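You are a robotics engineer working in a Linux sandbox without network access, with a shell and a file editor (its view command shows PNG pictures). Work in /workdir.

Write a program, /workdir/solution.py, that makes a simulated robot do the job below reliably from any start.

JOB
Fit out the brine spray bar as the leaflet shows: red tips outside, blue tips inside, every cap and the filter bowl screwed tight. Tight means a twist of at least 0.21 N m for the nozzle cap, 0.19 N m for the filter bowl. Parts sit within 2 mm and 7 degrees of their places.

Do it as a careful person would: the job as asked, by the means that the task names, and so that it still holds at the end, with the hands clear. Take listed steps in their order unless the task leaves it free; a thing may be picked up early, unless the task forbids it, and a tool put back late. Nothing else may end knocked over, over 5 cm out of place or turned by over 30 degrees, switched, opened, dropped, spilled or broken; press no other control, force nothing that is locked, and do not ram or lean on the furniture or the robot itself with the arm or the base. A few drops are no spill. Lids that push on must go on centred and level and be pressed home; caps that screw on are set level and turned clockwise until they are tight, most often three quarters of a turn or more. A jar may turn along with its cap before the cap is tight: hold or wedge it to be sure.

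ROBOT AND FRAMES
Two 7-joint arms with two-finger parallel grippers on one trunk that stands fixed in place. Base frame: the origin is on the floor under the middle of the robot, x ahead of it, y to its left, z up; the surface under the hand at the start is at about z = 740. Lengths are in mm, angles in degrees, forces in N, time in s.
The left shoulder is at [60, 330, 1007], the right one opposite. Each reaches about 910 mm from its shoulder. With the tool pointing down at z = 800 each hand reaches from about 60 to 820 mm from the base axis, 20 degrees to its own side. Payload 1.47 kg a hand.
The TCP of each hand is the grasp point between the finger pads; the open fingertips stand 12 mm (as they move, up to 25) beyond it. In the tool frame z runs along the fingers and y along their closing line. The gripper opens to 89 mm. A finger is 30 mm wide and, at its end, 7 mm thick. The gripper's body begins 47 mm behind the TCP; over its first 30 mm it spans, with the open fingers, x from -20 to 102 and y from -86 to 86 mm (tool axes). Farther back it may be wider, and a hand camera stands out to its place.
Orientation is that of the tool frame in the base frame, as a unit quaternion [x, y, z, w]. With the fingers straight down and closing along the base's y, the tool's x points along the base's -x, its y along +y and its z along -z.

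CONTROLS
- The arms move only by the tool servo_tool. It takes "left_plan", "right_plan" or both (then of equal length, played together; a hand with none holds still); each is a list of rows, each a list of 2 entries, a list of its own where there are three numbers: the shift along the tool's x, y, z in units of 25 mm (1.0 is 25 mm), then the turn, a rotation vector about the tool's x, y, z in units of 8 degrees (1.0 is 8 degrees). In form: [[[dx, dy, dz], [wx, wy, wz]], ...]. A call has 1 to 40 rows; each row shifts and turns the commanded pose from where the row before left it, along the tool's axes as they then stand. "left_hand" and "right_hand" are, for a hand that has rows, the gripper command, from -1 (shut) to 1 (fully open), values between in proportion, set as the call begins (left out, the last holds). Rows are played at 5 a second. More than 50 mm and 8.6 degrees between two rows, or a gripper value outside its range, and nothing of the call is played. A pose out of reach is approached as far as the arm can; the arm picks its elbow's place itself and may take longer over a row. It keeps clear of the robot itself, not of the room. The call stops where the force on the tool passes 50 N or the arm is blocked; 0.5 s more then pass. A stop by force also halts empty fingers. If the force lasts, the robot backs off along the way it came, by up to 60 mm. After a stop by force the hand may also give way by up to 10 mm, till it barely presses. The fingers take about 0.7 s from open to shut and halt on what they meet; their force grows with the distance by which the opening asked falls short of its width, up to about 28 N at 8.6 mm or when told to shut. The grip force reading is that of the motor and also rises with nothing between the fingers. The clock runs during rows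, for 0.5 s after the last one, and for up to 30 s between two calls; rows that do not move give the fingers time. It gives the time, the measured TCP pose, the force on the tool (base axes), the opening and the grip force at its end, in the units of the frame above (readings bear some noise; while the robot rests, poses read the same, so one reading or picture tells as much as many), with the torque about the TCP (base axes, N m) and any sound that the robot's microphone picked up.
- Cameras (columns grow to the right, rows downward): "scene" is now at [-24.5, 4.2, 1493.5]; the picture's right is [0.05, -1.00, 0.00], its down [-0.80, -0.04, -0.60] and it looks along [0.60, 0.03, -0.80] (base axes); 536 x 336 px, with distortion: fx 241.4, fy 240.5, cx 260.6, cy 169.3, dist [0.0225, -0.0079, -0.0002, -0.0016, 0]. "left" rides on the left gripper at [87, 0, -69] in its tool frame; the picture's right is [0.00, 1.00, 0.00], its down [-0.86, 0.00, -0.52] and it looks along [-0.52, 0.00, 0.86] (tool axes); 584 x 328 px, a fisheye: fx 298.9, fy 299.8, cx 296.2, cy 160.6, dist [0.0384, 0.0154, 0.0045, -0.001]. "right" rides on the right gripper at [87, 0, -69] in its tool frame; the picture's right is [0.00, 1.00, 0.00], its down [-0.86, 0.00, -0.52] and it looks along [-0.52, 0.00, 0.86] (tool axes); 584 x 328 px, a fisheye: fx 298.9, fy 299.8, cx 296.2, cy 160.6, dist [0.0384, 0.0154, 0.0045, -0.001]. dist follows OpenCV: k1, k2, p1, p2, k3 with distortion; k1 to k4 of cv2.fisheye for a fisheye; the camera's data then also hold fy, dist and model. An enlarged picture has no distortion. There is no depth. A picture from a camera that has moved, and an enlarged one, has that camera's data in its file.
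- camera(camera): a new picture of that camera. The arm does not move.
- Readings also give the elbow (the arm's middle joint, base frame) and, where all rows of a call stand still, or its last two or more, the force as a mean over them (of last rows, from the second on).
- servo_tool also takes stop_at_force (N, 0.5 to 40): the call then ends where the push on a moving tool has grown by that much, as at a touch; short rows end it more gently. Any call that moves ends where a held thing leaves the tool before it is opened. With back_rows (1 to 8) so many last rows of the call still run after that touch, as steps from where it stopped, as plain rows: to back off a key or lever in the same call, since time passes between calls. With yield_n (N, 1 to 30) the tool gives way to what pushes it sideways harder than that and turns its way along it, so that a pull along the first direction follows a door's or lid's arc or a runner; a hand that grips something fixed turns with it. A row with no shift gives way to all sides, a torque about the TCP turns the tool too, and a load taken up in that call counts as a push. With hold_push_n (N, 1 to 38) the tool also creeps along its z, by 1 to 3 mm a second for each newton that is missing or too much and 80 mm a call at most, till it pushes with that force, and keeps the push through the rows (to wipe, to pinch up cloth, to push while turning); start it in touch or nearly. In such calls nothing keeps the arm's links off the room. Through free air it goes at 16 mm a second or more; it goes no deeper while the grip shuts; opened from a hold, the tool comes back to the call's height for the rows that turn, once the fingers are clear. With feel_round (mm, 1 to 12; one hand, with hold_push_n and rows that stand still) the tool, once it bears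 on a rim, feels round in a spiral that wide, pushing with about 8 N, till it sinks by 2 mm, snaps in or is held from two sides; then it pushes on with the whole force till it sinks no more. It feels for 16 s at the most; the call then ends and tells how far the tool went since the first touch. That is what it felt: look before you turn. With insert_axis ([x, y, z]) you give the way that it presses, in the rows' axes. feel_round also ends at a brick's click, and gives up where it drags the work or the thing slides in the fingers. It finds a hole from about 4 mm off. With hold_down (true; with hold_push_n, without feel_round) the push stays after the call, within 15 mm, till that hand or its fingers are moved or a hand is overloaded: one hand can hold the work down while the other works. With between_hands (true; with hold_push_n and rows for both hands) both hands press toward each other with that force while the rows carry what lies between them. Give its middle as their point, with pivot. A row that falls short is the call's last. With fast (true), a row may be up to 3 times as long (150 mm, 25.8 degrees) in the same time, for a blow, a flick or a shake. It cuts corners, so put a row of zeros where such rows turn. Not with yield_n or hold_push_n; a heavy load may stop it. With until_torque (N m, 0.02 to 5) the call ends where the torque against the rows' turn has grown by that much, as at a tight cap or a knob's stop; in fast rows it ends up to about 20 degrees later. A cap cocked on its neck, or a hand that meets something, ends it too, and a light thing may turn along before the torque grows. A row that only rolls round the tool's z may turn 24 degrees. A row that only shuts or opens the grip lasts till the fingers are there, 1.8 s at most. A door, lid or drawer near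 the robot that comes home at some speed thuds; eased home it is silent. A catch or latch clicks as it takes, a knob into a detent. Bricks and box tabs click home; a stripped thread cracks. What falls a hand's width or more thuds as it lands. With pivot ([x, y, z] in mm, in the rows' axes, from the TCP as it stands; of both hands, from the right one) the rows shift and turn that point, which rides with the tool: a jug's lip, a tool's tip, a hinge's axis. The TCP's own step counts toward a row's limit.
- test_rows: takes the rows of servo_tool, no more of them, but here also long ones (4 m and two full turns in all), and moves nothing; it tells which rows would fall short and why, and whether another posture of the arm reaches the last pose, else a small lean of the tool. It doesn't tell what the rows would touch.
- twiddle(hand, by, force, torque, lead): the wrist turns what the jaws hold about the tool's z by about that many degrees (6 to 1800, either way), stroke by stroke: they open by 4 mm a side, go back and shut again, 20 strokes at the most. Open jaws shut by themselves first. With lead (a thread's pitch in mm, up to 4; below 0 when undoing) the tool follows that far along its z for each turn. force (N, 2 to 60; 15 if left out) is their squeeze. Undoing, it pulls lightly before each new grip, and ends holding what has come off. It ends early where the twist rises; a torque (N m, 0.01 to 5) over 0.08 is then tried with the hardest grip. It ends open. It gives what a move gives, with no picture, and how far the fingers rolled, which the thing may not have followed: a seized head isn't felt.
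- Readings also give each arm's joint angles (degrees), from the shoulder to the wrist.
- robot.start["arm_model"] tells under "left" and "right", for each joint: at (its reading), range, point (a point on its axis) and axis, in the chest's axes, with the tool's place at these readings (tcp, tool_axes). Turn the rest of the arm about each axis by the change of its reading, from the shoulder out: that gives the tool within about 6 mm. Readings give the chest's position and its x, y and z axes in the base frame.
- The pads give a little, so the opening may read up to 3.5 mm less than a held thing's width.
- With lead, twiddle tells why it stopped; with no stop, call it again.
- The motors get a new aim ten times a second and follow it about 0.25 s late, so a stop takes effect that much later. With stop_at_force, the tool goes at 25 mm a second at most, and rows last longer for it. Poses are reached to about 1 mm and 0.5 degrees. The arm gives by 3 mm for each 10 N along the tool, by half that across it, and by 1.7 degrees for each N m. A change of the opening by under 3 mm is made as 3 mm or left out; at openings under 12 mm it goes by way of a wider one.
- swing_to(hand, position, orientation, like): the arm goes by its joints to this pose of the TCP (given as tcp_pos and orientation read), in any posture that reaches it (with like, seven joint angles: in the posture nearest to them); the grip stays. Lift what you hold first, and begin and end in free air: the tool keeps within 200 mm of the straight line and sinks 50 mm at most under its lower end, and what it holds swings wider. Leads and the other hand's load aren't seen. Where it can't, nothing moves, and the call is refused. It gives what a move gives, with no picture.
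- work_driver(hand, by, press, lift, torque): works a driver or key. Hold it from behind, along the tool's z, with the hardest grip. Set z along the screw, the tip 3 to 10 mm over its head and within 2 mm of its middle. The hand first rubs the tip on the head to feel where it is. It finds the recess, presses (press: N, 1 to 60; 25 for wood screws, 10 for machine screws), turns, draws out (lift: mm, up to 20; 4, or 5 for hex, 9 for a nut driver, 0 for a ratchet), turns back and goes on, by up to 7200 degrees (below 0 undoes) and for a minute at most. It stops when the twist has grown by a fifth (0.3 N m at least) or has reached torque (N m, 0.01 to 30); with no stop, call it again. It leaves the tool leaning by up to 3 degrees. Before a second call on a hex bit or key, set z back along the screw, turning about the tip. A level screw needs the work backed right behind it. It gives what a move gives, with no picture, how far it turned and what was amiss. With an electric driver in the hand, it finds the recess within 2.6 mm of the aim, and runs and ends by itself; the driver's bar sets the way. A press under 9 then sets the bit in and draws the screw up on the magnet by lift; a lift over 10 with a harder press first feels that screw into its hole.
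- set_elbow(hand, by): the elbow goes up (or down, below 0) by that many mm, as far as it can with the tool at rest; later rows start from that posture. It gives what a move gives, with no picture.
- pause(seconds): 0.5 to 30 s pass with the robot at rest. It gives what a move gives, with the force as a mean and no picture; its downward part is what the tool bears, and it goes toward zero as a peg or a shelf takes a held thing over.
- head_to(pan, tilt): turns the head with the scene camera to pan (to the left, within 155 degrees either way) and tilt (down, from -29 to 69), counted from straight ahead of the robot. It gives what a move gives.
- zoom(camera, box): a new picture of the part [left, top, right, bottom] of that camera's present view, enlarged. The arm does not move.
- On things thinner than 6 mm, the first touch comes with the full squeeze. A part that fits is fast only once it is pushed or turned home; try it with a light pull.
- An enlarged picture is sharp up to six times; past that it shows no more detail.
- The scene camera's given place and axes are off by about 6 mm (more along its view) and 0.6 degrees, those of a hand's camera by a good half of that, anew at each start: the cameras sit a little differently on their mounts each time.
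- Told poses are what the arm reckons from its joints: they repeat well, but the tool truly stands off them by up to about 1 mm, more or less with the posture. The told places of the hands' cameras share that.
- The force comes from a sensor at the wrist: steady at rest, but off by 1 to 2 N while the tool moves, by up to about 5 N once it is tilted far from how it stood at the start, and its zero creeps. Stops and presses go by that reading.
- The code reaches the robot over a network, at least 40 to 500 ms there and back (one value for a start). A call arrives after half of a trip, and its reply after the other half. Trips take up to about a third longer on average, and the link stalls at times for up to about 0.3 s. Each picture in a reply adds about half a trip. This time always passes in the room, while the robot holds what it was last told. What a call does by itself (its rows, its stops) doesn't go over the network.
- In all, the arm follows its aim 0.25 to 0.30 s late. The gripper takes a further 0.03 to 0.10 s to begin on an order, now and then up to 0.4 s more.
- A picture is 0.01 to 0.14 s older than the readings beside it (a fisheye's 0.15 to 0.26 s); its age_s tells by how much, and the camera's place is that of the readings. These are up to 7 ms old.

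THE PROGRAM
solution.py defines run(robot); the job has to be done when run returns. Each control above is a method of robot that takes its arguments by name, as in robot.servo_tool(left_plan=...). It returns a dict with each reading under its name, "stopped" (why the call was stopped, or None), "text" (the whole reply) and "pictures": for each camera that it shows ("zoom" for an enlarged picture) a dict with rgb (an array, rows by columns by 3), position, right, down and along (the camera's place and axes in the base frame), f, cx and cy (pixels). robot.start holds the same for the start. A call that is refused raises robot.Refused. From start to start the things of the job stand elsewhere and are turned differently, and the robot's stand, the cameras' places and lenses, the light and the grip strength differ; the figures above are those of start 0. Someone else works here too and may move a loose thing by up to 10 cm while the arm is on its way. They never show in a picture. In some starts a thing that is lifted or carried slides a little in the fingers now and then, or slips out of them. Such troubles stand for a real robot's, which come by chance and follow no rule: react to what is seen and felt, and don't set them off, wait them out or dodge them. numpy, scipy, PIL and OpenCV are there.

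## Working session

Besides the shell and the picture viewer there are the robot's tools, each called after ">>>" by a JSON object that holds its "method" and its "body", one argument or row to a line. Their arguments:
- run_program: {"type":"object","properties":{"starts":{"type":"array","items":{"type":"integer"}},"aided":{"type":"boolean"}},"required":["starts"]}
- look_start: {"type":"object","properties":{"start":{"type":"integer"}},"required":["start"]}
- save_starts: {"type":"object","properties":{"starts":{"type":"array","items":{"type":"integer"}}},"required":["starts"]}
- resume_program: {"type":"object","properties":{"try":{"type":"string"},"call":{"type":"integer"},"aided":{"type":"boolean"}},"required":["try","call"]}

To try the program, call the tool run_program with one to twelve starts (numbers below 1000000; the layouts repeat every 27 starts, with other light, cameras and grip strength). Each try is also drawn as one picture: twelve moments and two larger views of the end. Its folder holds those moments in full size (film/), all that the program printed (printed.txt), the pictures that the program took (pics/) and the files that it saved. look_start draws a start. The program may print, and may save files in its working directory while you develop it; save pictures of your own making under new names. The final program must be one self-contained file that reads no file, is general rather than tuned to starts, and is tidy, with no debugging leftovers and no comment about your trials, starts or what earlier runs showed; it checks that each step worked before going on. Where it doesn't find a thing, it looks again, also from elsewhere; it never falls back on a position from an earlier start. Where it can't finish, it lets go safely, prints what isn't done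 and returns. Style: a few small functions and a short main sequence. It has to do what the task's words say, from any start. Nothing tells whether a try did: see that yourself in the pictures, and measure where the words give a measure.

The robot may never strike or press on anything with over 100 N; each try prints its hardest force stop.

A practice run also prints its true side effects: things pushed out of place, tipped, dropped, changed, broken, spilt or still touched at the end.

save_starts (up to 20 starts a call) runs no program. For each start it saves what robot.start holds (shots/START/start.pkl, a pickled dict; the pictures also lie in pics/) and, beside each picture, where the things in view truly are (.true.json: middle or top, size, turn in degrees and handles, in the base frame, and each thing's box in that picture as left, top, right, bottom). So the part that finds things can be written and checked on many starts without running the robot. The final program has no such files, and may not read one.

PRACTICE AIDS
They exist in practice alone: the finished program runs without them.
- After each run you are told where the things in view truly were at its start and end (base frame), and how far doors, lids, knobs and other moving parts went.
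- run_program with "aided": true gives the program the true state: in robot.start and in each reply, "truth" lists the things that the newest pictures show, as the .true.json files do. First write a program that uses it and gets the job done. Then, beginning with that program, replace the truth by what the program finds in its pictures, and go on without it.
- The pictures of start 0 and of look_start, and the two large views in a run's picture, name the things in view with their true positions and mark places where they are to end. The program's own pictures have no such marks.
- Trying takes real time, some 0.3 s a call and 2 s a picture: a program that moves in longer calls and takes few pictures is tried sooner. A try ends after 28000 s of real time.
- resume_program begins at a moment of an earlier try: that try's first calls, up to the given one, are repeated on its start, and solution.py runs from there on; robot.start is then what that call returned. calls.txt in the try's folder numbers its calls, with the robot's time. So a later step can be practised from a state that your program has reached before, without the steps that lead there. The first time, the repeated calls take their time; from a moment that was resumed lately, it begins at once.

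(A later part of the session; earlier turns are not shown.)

View /workdir/v/a.png

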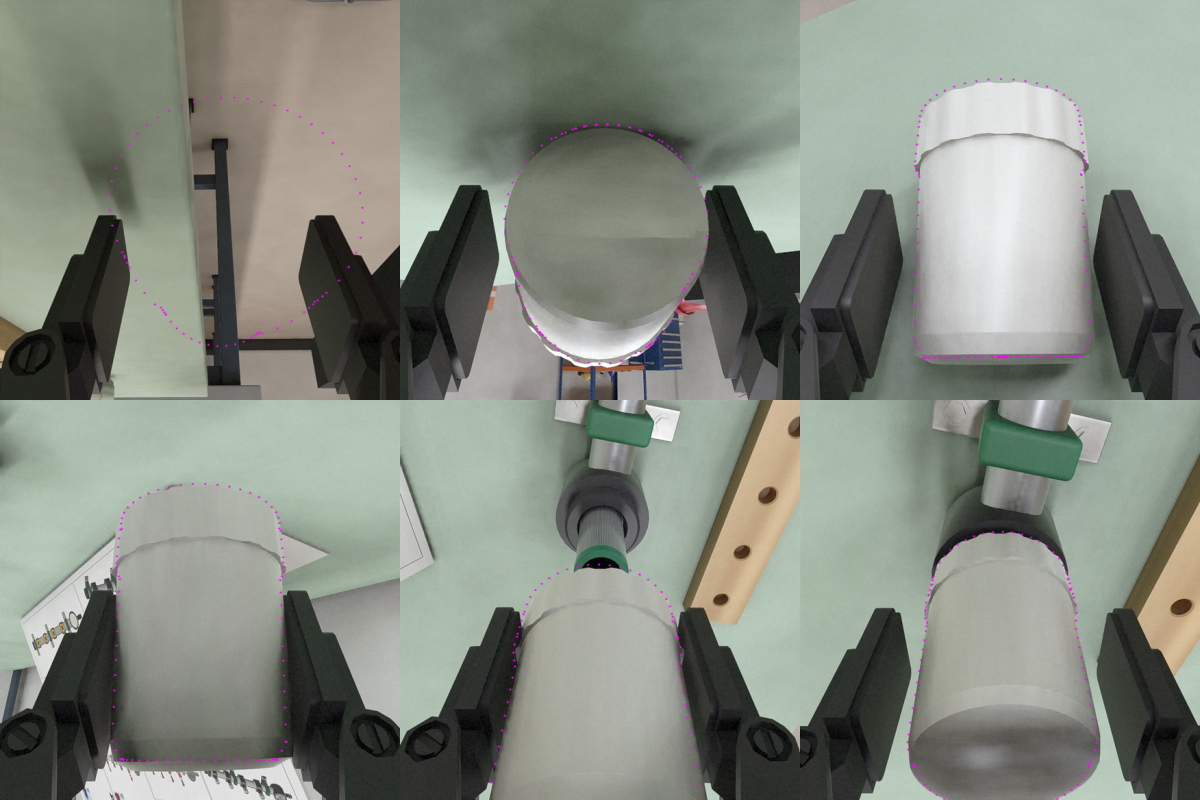

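```bash
cd /workdir && ls dev && wc -l dev/s*.py && cat dev/build.sh && cat dev/s1_shapes.py dev/s2_vision.py
```

```text
base.py
build.sh
c1.py
cam.py
e1.py
e10.py
e11.py
e2.py
e3.py
e4.py
e5.py
e6.py
e7.py
e8.py
e9.py
ed.py
exp.py
lg
lib.py
m1.py
m2.py
m3.py
m3b.py
m4.py
m5.py
m6.py
m7.py
m8.py
metro.py
mot.py
s1_shapes.py
s2_vision.py
s3_hand.py
s4_plan.py
s5_job.py
show.py
t1.py
t2.py
t3.py
t4.py
t5.py
t6.py
t7.py
t8.py
t9.py
tail.py
truths.py
x0.npy
x1.py
x2.py
x3.npy
x3b.npy
  186 dev/s1_shapes.py
  326 dev/s2_vision.py
  163 dev/s3_hand.py
  236 dev/s4_plan.py
  302 dev/s5_job.py
   10 dev/show.py
 1223 total
#!/bin/bash
# build.sh [final | experiment.py]
cd /workdir
if [ "$1" = final ]; then cat dev/s[0-9]_*.py > solution.py; else cat dev/s[0-9]_*.py dev/tail.py $1 > solution.py; fi
python3 -m py_compile solution.py && wc -l solution.py
"""Fits out the brine spray bar: strainers, red tips, blue tips, caps, filter screen, filter bowl.

Lengths are in mm and angles in degrees, in the base frame unless a comment says otherwise.
"""
import heapq
from dataclasses import dataclass, replace
from functools import lru_cache
from itertools import product

import cv2
import numpy as np
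from scipy.ndimage import gaussian_filter1d
from scipy.optimize import least_squares
from scipy.spatial.transform import Rotation

TABLE = 740.0
UP = np.array([0.0, 0.0, 1.0])


class Trouble(Exception):
    """A step did not work out."""


# ---------------------------------------------------------------- shapes

def unit(vector):
    return vector / np.linalg.norm(vector, axis=-1, keepdims=True)


def heading(degrees):
    angle = np.radians(degrees)
    return np.stack([np.cos(angle), np.sin(angle), 0 * angle], -1)


def bearing(vector):
    return np.degrees(np.arctan2(vector[..., 1], vector[..., 0]))


def spun(vector):
    """The rotation matrix of a rotation vector in degrees."""
    return Rotation.from_rotvec(vector, degrees=True).as_matrix()


def apart(a, b):
    """The level distance between points."""
    return np.linalg.norm((a - b)[..., :2], axis=-1)


def wrapped(degrees):
    return (degrees + 180) % 360 - 180


def raised(point, z):
    return np.array([point[0], point[1], z])


def corners(boxes):
    """The eight corners of each box (x0, x1, y0, y1, z0, z1)."""
    return np.array([[(x, y, z) for x in b[0:2] for y in b[2:4] for z in b[4:6]] for b in boxes], float)


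COLOURED, GREY, HOLLOW = 1, 2, 3


@dataclass(frozen=True)
class Kind:
    """A part as it stands when fitted. Heights count from its foot; mouth, seat and home from the table."""
    name: str
    colour: str
    pieces: tuple           # cone pieces: lower radius, lower height, upper radius, upper height, surface
    disc: tuple             # radius and surface of the disc on its top
    lying: tuple = ()       # on its side: height of its middle over the table and slope of its axis
    holds: tuple = ()       # standing: heights that the pads may hold, and how far the fingertips pass them
    side_holds: tuple = ()  # the same for it on its side
    rights: float = 0       # the tilt from which it drops onto its foot
    mouth: float = 0        # where its foot is when it meets the bar, ...
    seat: float = 0         # ... when the fingers let go, ...
    home: float = 0         # ... and at the end

    @property
    def length(self):
        return self.pieces[-1][3]

    @property
    def radius(self):
        return max(max(piece[0], piece[2]) for piece in self.pieces)

    def width(self, height, span=0):
        """The greatest width within a span of a height."""
        heights = height + np.arange(-span, span + 1)
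        return 2 * max(np.interp(heights, p[1:4:2], p[0:4:2], 0, 0).max() for p in self.pieces)


STRAINER = Kind('strainer', 'yellow',
                ((4.7, 0, 5, 2.2, COLOURED), (5, 2.2, 5, 25.6, GREY), (7.5, 25.6, 7.5, 28, COLOURED)),
                (3.5, GREY), (6.4, 5), ((27, 7),), ((27, 4.5),), rights=0, mouth=76, seat=62, home=48)
RED_TIP = Kind('red tip', 'red',
               ((7.1, 0, 7.5, 2.4, COLOURED), (6, 2.4, 6, 16, COLOURED), (6, 16, 5, 18, COLOURED)),
               (3, GREY), (6.7, -6), ((12, 5),), ((13, 4),), rights=25, mouth=78, seat=76, home=76)
BLUE_TIP = replace(RED_TIP, name='blue tip', colour='blue')
CAP = Kind('cap', 'yellow', ((15.7, 0, 15.7, 13, COLOURED), (15, 13, 15, 16, COLOURED)),
           (6.5, HOLLOW), (15.8, 0), ((10, 7),), ((8, 7),), rights=30, mouth=80, seat=71, home=66)
SCREEN = Kind('filter screen', 'green',
              ((12.5, 0, 12.5, 4, COLOURED), (12, 4, 12, 56, GREY), (12.5, 56, 12.5, 60, COLOURED)),
              (9.5, HOLLOW), (12.5, 0), ((42, 16), (52, 12)), ((38, 10), (20, 4)), rights=0, mouth=62, seat=52, home=52)
BOWL = Kind('filter bowl', 'grey',
            ((26.7, 0, 26.7, 16, COLOURED), (25.3, 16, 22.5, 64, COLOURED), (22.5, 64, 20, 68, COLOURED)),
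            (1, COLOURED), (25.4, -4), ((11, 7),), ((44, 17), (34, 5), (9, 10)), rights=0, mouth=62, seat=57, home=52)
KINDS = (STRAINER, RED_TIP, BLUE_TIP, CAP, SCREEN, BOWL)
BORE = Kind('bore of a nozzle', 'shade', ((8.08, 0, 8.08, 0.01, COLOURED),), (1, COLOURED))

# Fixed things as boxes in their own frames: x along the thing, z over the table. Boxes with a square foot are round.
HEAD, NOZZLES, CLAMPS, RIM = 0, (95, 175, 255, 335), (52, 215, 373), 78
BAR = ([(-55, -27, -6, 6, 27, 41), (27, 385, -12.5, 12.5, 21, 47), (380, 396, -15, 15, 19, 49),
        (-27, 27, -27, 27, 0, 50), (-22, 22, -22, 22, 50, 63)]
       + [box for x in NOZZLES for box in ((x - 13, x + 13, -17, 17, 17, 51), (x - 11, x + 11, -11, 11, 51, RIM))]
       + [box for x in CLAMPS for box in ((x - 7, x + 7, -18, 18, 0, 52), (x - 9, x + 9, -42, 42, 0, 6))])
BLOCK = [(-91, 91, -23, 23, 0, 19)]
LEAFLET = [(-215, 215, z / 2 - 6, 200, z, z + 30) for z in range(0, 270, 30)]


@dataclass
class Fixture:
    boxes: list
    origin: np.ndarray
    yaw: float

    def world(self, points):
        return self.origin + np.asarray(points, float) @ spun(self.yaw * UP).T

    def columns(self):
        """The room that it takes, seen from above: x, y, yaw, half length, half width, radius and top."""
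        for x0, x1, y0, y1, _, z1 in self.boxes:
            x, y, top = self.world([(x0 + x1) / 2, (y0 + y1) / 2, z1])
            length, width = (x1 - x0) / 2, (y1 - y0) / 2
            yield (x, y, 0, 0, 0, width, top) if length == width else (x, y, self.yaw, length, width, 0, top)


@dataclass(eq=False)
class Part:
    kind: Kind
    middle: np.ndarray
    axis: np.ndarray
    score: float = 0.0

    def at(self, height):
        return self.middle + self.axis * (height - self.kind.length / 2)

    @property
    def tilt(self):
        return np.degrees(np.arccos(np.clip(self.axis[2], -1, 1)))

    @property
    def aloft(self):
        return self.middle[2] > TABLE + 45

    def moved(self, turn, shift):
        return replace(self, middle=turn @ self.middle + shift, axis=turn @ self.axis)

    def ring(self, radius, height, count=48):
        across = unit(np.cross(self.axis, [0.6, 0.64, 0.48]))
        spokes = heading(np.arange(count) * 360 / count)[:, :2] @ [across, np.cross(self.axis, across)]
        return self.at(height) + radius * spokes

    def hull(self):
        return np.vstack([self.ring(r, h, 16) for p in self.kind.pieces for r, h in (p[0:2], p[2:4])])

    def columns(self):
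        radius, length, top = self.kind.radius, self.kind.length / 2, self.hull()[:, 2].max()
        shape = (length, radius, 0) if 30 < self.tilt < 150 else (length * np.hypot(*self.axis[:2]), 0, radius)
        yield (*self.middle[:2], bearing(self.axis), *shape, top)


def standing(kind, foot):
    return Part(kind, foot + UP * kind.length / 2, UP)


def rest_poses(kind, place):
    """The ways in which a part can rest on the table."""
    height, slope = kind.lying
    upright = standing(kind, raised(place, TABLE))
    axes = heading(np.arange(0, 360, 15)) * np.cos(np.radians(slope)) + UP * np.sin(np.radians(slope))
    flipped = [] if kind is SCREEN else [replace(upright, axis=-UP)]
    return [upright] + flipped + [Part(kind, raised(place, TABLE + height), axis) for axis in axes]


# ---------------------------------------------------------------- seeing

# Each colour is a set of bounds (p, q, least, softness) on p * log(R/G) + q * log(B/G), with the table at zero,
# and a mix of R, G and B that rises toward it.
COLOURS = {
    'red': ([(1, 0, 0.5, 0.2), (0, 1, -0.27, 0.08)], (1, -1.3, 0)),
    'blue': ([(-1, 1, 0.6, 0.2), (0, 1, 0.2, 0.1)], (-1.3, 0, 1)),
    'green': ([(-1, 0, 0.25, 0.12), (0, -1, -0.1, 0.08)], (-1, 1, 0)),
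    'yellow': ([(-1, -1, 0.18, 0.1), (1, 0, 0.03, 0.06)], (0.5, 0.5, -1)),
    'wood': ([(1, 0, 0.16, 0.04), (0, -1, 0.05, 0.04), (1, 1, -0.2, 0.06)], None),
    'grey': ([(1, 1, 0.1, 0.05), (1, -1, -0.16, 0.05), (-1, 1, -0.2, 0.05)], (1.2, -1.9, 1.2)),
    'table': ([(1, 1, -0.16, 0.05), (-1, -1, -0.1, 0.05), (1, -1, -0.12, 0.05), (-1, 1, -0.13, 0.05)], None),
}


class View:
    """An enlarged picture. The mount holds the camera's shift and turn from its told place, in its own axes."""

    def __init__(self, picture, mount, hidden=()):
        self.rgb = picture['rgb'].astype(np.float32)
        self.f, self.centre = picture['f'], np.array([picture['cx'], picture['cy']])
        self.told = np.array(picture['position']), np.array([picture[k] for k in ('right', 'down', 'along')]).T
        self.mount, self.hidden = mount, hidden
        logs = np.log(cv2.GaussianBlur(self.rgb, (0, 0), 0.8) + 6)
        a, b, value = logs[..., 0] - logs[..., 1], logs[..., 2] - logs[..., 1], logs.max(2)
        table = (a + b < -0.16) & (a + b > -0.5) & (abs(a - b) < 0.2) & (value > 4.1)
        usual = (-0.11, -0.14, 5.0)
        tint = [np.median(c[table]) for c in (a, b, value)] if table.mean() > 0.05 else usual
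        self.a, self.b, self.value = a - tint[0], b - tint[1], value - tint[2]
        self.balanced = self.rgb * np.exp(-np.array([tint[0], 0, tint[1]]) - tint[2]).astype(np.float32)

    def frame(self):
        position, axes = self.told
        return position + axes @ self.mount[:3], axes @ spun(self.mount[3:])

    def project(self, points):
        position, axes = self.frame()
        local = (points - position) @ axes
        return self.centre + self.f * local[..., :2] / np.maximum(local[..., 2:], 5)

    def ground(self, pixel, z):
        position, axes = self.frame()
        ray = axes @ np.append((pixel - self.centre) / self.f, 1)
        return position + ray * (z - position[2]) / ray[2]

    def scale(self, point):
        """Pixels to a millimetre at a point."""
        position, axes = self.frame()
        return self.f / max((point - position) @ axes[:, 2], 5)

    def fill(self, image, points, value, corner=0):
        pixels = np.clip(self.project(points) - corner, -6e4, 6e4)
        pixels += 0.5 * unit(pixels.mean(0) - pixels + 1e-9)
        cv2.fillConvexPoly(image, cv2.convexHull((pixels * 16).astype(np.int32)), value, shift=4)

    def cover(self, solids, margin=0):
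        """The pixels that convex solids take up."""
        image = np.zeros(self.value.shape, np.uint8)
        for points in solids:
            self.fill(image, points, 1)
        return cv2.dilate(image, np.ones((2 * margin + 1,) * 2, np.uint8)) > 0

    def evidence(self, colour):
        """For each pixel, from 1 (has the colour) by 0 (can't tell) to -1."""
        lit = np.clip((self.value + 1.0) / 0.3, 0, 1)
        if colour == 'shade':
            image = np.minimum(self.value, -0.7)
        elif colour == 'dim':
            image = np.clip((-0.35 - self.value) / 0.15, -1, 1)
        elif colour == 'black':
            image = np.clip(np.minimum(-0.5 - self.value, 2 * (self.a + self.b + 0.05)) / 0.15, -1, 1)
        else:
            bounds = [(p * self.a + q * self.b - least) / soft for p, q, least, soft in COLOURS[colour][0]]
            image = np.clip(np.min(bounds, 0), -1, 1)
            image = image * np.where((image > 0) & (colour not in ('grey', 'table')), self.value > -2, lit)
        return np.where(self.cover(self.hidden), 0, image).astype(np.float32)

    def strength(self, colour):
        """A picture whose steepest rise lies on the edge of things of that colour."""
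        return -self.value if colour == 'shade' else self.balanced @ np.array(COLOURS[colour][1], np.float32)


def sample(image, pixels):
    pixels = pixels.astype(np.float32)
    return cv2.remap(image, pixels[..., 0], pixels[..., 1], cv2.INTER_LINEAR)


def locate(views, marks, middle, span, step, yaws):
    """Finds where marks (x, y, z over the table, colour, weight) suit the pictures best: origin, yaw, score."""
    extent = max(np.hypot(mark[0], mark[1]) for mark in marks)
    inner, outer = int(span / step), int((span + extent) / step) + 2
    steps = np.arange(-outer, outer + 1) * step
    grid = np.stack(np.meshgrid(steps, steps, [0.0], indexing='ij'), -1)[:, :, 0] + raised(middle, TABLE)
    maps = {}
    for z, colour in {mark[2:4] for mark in marks}:
        layers = np.array([sample(view.evidence(colour), view.project(grid + UP * z)) for view in views])
        maps[z, colour] = cv2.blur(layers.sum(0) / np.maximum((layers != 0).sum(0), 1).astype(np.float32), (3, 3))
    best, size = (None, 0, -np.inf), 2 * inner + 1
    for yaw in yaws:
        offsets = np.rint(np.array([mark[:2] for mark in marks]) @ spun(yaw * UP)[:2, :2].T / step).astype(int)
        total = np.zeros((size, size), np.float32)
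        for (i, j), mark in zip(offsets + outer - inner, marks):
            total += mark[4] * maps[mark[2:4]][i:i + size, j:j + size]
        i, j = np.unravel_index(total.argmax(), total.shape)
        if total[i, j] > best[2]:
            best = grid[i + outer - inner, j + outer - inner], yaw, total[i, j]
    return best[0], best[1], best[2] / sum(abs(mark[4]) for mark in marks)


BAR_MARKS = ([(x, y, 60, 'black', 1) for x, y in ((0, 0), (14, 0), (-14, 0), (0, 14), (0, -14))]
             + [(x, y, z, 'black', 1) for x in NOZZLES for y, z in ((0, 76), (-9, 48), (9, 48))]
             + [(x, y, 48, 'green', 1) for x in CLAMPS for y in (-10, 0, 10)]
             + [(x, 0, 44, 'green', -1) for x in (135, 295)] + [(x, 0, 44, 'table', -1) for x in (135, 295)]
             + [(x, y, 0, 'table', 0.5) for x in (0, 135, 295, 400) for y in (-75, 95)])
BLOCK_MARKS = [(x * (90 + d * end), y * (22 + d * (not end)), 18, 'wood', -np.sign(d))
               for d in (-12, -3, 3, 12) for side in (-1, 1)
               for x, y, end in [(x, side, False) for x in (-0.95, -0.5, 0, 0.5, 0.95)]
               + [(side, y, True) for y in (-0.6, 0, 0.6)]]
LEAFLET_MARKS = ([(x, y, 0, 'table', w) for x in range(-200, 201, 50) for y, w in ((-20, 1), (-5, 1))]
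                 + [(x, z / 2, z, 'grey', 1) for x in range(-200, 201, 50) for z in (6, 20)]
                 + [(side * x, z / 2, z, 'grey', w) for side in (-1, 1) for z in (10, 30, 50)
                    for x, w in ((190, 1), (204, 1), (216, -1), (230, -1))])


def place_fixture(views, boxes, marks, middle, span, yaws):
    """A coarse search, then a fine one; None if the thing isn't there."""
    origin, yaw, _ = locate(views, marks, middle, span, 5, yaws)
    origin, yaw, score = locate(views, marks, origin, 20, 1.5, yaw + np.arange(-3, 3.1, 0.5))
    return Fixture(boxes, origin, yaw) if score > 0.55 else None


def paint(view, part, corner=0, shape=None):
    """The part's surfaces as the view would show them."""
    image = np.zeros(shape or view.value.shape, np.uint8)
    sight = view.frame()[0] - part.at(0)
    eye, kind = sight @ part.axis, part.kind
    for r0, h0, r1, h1, surface in sorted(kind.pieces, key=lambda p: -abs(eye - (p[1] + p[3]) / 2)):
        view.fill(image, np.vstack([part.ring(r0, h0), part.ring(r1, h1)]), surface, corner)
    if eye > kind.length or (kind is CAP and unit(sight) @ part.axis < -0.75):
        view.fill(image, part.ring(kind.disc[0], kind.length), kind.disc[1], corner)
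    elif eye < 0 and kind is SCREEN:
        view.fill(image, part.ring(kind.disc[0], 0), kind.disc[1], corner)
    return image


def window(image, corner, shape):
    """A part of a picture, with zeros beyond its edge."""
    return cv2.warpAffine(image, np.float32([[1, 0, -corner[0]], [0, 1, -corner[1]]]), shape[::-1],
                          flags=cv2.INTER_NEAREST)


def slide(view, part, colour, grey, span):
    """Shifts a part on its level to where it explains the evidence best; its score is the area explained."""
    pixels = view.project(part.hull())
    corner = np.floor(pixels.min(0)).astype(int)
    shape = tuple(np.ceil(pixels.max(0) - corner + 1).astype(int)[::-1])
    pad, surfaces = int(span * view.scale(part.middle)), paint(view, part, corner, shape)
    around = (shape[0] + 2 * pad, shape[1] + 2 * pad)
    total = sum(cv2.matchTemplate(window(image, corner - pad, around), weights.astype(np.float32), cv2.TM_CCORR)
                for image, weights in ((colour, (surfaces == COLOURED) - 0.5 * (surfaces > COLOURED)),
                                       (grey, 0.5 * (surfaces == GREY))))
    _, score, _, place = cv2.minMaxLoc(total)
    middle = view.ground(view.project(part.middle) + place - pad, part.middle[2])
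    return replace(part, middle=middle, score=score)


def outline(view, part):
    """Points on the edge of a part's coloured surfaces, with their outward normals in the picture."""
    kind, sight = part.kind, view.frame()[0] - part.middle
    rings = {p[i:i + 2] for p in kind.pieces for i in (0, 2)} | {(kind.disc[0], kind.length)}
    points = [part.ring(r, h) for r, h in rings]
    tangents = [np.cross(part.axis, ring - part.middle) for ring in points]
    toward = sight - part.axis * (sight @ part.axis)
    distance = np.linalg.norm(toward) + 1e-6
    for r0, h0, r1, h1, _ in kind.pieces:
        cosine = (r0 + (r1 - r0) / (h1 - h0) * (sight @ part.axis + kind.length / 2 - h0)) / distance
        for side in (-1, 1) if abs(cosine) < 1 else ():
            spoke = (cosine * toward + side * np.sqrt(1 - cosine ** 2) * np.cross(part.axis, toward)) / distance
            ends = part.at(h0) + r0 * spoke, part.at(h1) + r1 * spoke
            points.append(np.linspace(*ends, int((h1 - h0) / kind.radius * 6) + 3)[1:-1])
            tangents.append(np.tile(ends[1] - ends[0], (len(points[-1]), 1)))
    points = np.vstack(points)
    pixels = view.project(points)
    normals = unit(view.project(points + 0.1 * unit(np.vstack(tangents))) - pixels + 1e-9) @ [[0, 1], [-1, 0]]
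    surfaces = paint(view, part)
    sides = [np.clip(np.rint(pixels + side * 2 * normals).astype(int), 0, np.array(surfaces.shape[::-1]) - 1)
             for side in (-1, 1)]
    back, front = [surfaces[p[:, 1], p[:, 0]] for p in sides]
    keep = ((back == COLOURED) != (front == COLOURED)) & (back != HOLLOW) & (front != HOLLOW)
    return points[keep], (normals * np.where(back == COLOURED, 1, -1)[:, None])[keep]


def find_edges(view, colour, points, normals, span):
    """Looks along the normals for where the colour falls off: points, normals and pixels of the edges found."""
    if len(points) == 0:
        return points, normals, normals
    pixels, reach = view.project(points), max(span * view.scale(points[0]), 3.5)
    steps = np.arange(-reach - 3, reach + 3, 0.25)
    lines = pixels[:, None] + steps[:, None] * normals[:, None]
    image, sideways = view.strength(colour), (normals @ [[0, 1], [-1, 0]])[:, None]
    profile = np.mean([sample(image, lines + k * sideways) for k in (-2, -1, 0, 1, 2)], 0)
    fall = -4 * gaussian_filter1d(profile, 4, axis=1, order=1, mode='nearest')
    index = (fall * np.exp(-0.5 * (steps / reach) ** 2)).argmax(1)
    found = pixels + steps[index, None] * normals
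    inside = ((lines[:, [0, -1]] > 2) & (lines[:, [0, -1]] < np.array(image.shape[::-1]) - 3)).all((1, 2))
    good = inside & (abs(steps[index]) < reach) & (fall[np.arange(len(fall)), index] > 0.012)
    return points[good], normals[good], found[good]


def refine(view, part, give, sway, axes=np.eye(3), spans=(3, 1.5, 0.8, 0.5), lowest=0):
    """Fits a part's outline to the picture. Along the axes it may move by about give and turn by about sway.

    What lies below lowest is hidden. The score is the share of the outline that lies on an edge.
    """
    state, fitted, share, blind = np.zeros(6), part, 0.0, view.cover(view.hidden, 3).astype(np.float32)
    prior = np.diag(1 / np.array([*give, *sway], float) ** 2)
    for span in spans:
        wanted, normals = outline(view, fitted)
        shown = (wanted[:, 2] > lowest) & (sample(blind, view.project(wanted)[None])[0] == 0)
        points, normals, pixels = find_edges(view, part.kind.colour, wanted[shown], normals[shown], span)
        if len(points) < 8:
            return replace(fitted, score=0.0)
        scale, now = view.scale(fitted.middle), view.project(points)
        errors = ((pixels - now) * normals).sum(1) / scale
        by_shift = np.stack([((view.project(points + 0.1 * a) - now) * normals).sum(1) for a in axes.T], 1) * 10 / scale
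        slopes = np.hstack([by_shift, np.radians(np.cross((points - fitted.middle) @ axes, by_shift))])
        noise, change = max(0.15, 0.7 / scale), np.zeros(6)
        for tolerance in np.geomspace(max(span, noise), max(span / 5, noise), 6):
            weights = 0.2 / noise ** 2 / (1 + ((errors - slopes @ change) / tolerance) ** 2) ** 2
            change = np.linalg.solve(slopes.T * weights @ slopes + prior, slopes.T @ (weights * errors) - prior @ state)
        state += change
        share = (abs(errors - slopes @ change) < 2.5 * noise).sum() / shown.sum()
        fitted = replace(part, middle=part.middle + axes @ state[:3], axis=spun(axes @ state[3:]) @ part.axis)
    return replace(fitted, score=share)


def surroundings(view, part):
    """Masks of a part's coloured surfaces and of a band round the part."""
    surfaces, scale = paint(view, part), view.scale(part.middle)
    distance = cv2.distanceTransform((surfaces == 0).astype(np.uint8), cv2.DIST_L2, 3) - 1 - scale
    return surfaces == COLOURED, (distance > 0) & (distance < (3 + part.kind.radius / 3) * scale)


def likeness(view, part, colour):
    """Up to 1: how well a part's surfaces have its colour, and their surroundings don't."""
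    inside, band = surroundings(view, part)
    return (colour[inside] > 0).sum() / (inside.sum() + 1) - (colour[band] > 0).sum() / (band.sum() + 1)


def recognise(view, kinds, pixel, colour, grey):
    """The part, at rest on the table, that explains a patch of colour best. In doubt it stands upright."""
    guesses = []
    for kind in kinds:
        poses = rest_poses(kind, view.ground(pixel, TABLE + kind.length / 2))
        first = [slide(view, part, colour, grey, kind.length * 0.6) for part in poses]
        best = first[:2] + sorted(first[2:], key=lambda part: -part.score)[:4]
        guesses += [slide(view, part, colour, grey, 4) for part in best]
    doubt = 0.02 + 0.3 / view.scale(guesses[0].middle) ** 2
    best = max(guesses, key=lambda part: part.score + abs(part.score) * doubt * (part.tilt < 1 and part.kind is not BOWL))
    return refine(view, best, (3, 3, 0.1), (0.2, 0.2, 10))


def detect(view, solids):
    """The parts that lie on the table in a view. Solids are known things that may hide them or mimic them."""
    known, table, parts = view.cover([*solids, *view.hidden], 1), view.evidence('table') > 0, []
    grey = np.maximum(view.evidence('grey'), view.evidence('dim')) * ~known
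    for name in dict.fromkeys(kind.colour for kind in KINDS):
        colour, strength = view.evidence(name), view.strength(name)
        fresh = (colour > 0.3) & ~known
        for _ in range(25):
            _, labels, stats, middles = cv2.connectedComponentsWithStats(fresh.astype(np.uint8))
            if len(stats) < 2:
                break
            index = stats[1:, cv2.CC_STAT_AREA].argmax() + 1
            patch, scale = labels == index, view.scale(view.ground(middles[index], TABLE))
            border = (cv2.dilate(patch.astype(np.uint8), np.ones((15, 15))) > 0) & ~patch & ~known
            fits = (600 if name == 'grey' else 25) < patch.sum() / scale ** 2 < 9000
            if fits and 0.4 < scale < 9 and table[border].sum() > 0.25 * border.sum():
                level = 5 * strength / np.percentile(strength[patch], 90) - 1.8
                keen = colour if name == 'grey' else np.clip(np.minimum(colour, level), -1, 1).astype(np.float32)
                keen = np.where(known, np.maximum(keen * (name not in ('green', 'grey')), -0.05), keen)
                part = recognise(view, [kind for kind in KINDS if kind.colour == name], middles[index], keen, grey)
                band, spot = surroundings(view, part)[1] & ~known, view.cover([part.hull()], int(scale + 1))
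                part.score = likeness(view, part, colour)
                if part.score > 0.4 and table[band].sum() > 0.6 * band.sum() and (spot & patch).any():
                    parts.append(part)
                    colour[spot], patch = 0, spot
            fresh &= ~patch
    return parts


def find_landmark(view, mark):
    """A bore or a standing part, within 15 mm of where it is thought to be."""
    if mark.kind is BORE:
        steps = np.arange(-120, 121) * 0.2
        grid = np.stack(np.meshgrid(steps, steps, [0.0]), -1)[:, :, 0]
        beyond = np.linalg.norm(grid[74:-74, 74:-74], axis=2) - BORE.radius
        ring = beyond * np.exp(-0.5 * (beyond / 0.3) ** 2)
        ring -= abs(ring) * ring.sum() / abs(ring).sum()
        image = sample(view.evidence('shade'), view.project(mark.middle + grid))
        column, row = cv2.minMaxLoc(cv2.matchTemplate(image, ring.astype(np.float32), cv2.TM_CCORR))[3]
        mark = replace(mark, middle=mark.middle + grid[row + 46, column + 46])
    else:
        mark = slide(view, mark, view.evidence(mark.kind.colour), view.evidence('grey'), 15)
    return refine(view, mark, (2, 2, 2), (0.1, 0.1, 0.1), spans=(1, 0.6, 0.5))


def adjust(mount, sightings, count):
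    """Sets a camera's mount so that its sightings (view, number, landmark) agree. Gives the landmarks' places."""
    edges = []
    for view, number, mark, z in sightings:
        points, normals, pixels = find_edges(view, mark.kind.colour, *outline(view, mark), 0.5)
        edges.append((view, number, points - mark.middle + UP * z, normals / view.scale(mark.middle), pixels))
    starts = [np.mean([s[2].middle[:2] for s in sightings if s[1] == number], 0) for number in range(count)]

    def misfit(values):
        mount[:], places = values[:6], values[6:].reshape(-1, 2)
        errors = [((view.project(points + raised(places[number], 0)) - pixels) * normals).sum(1)
                  for view, number, points, normals, pixels in edges]
        return np.append(0.2 * np.arcsinh(np.concatenate(errors) / 0.2), mount / np.repeat([3, 0.25], 3))

    result = least_squares(misfit, np.append(mount, starts))
    if np.median(abs(misfit(result.x))) > 0.3:
        raise Trouble('the views of a hand camera do not agree')
    return result.x[6:].reshape(-1, 2)
```

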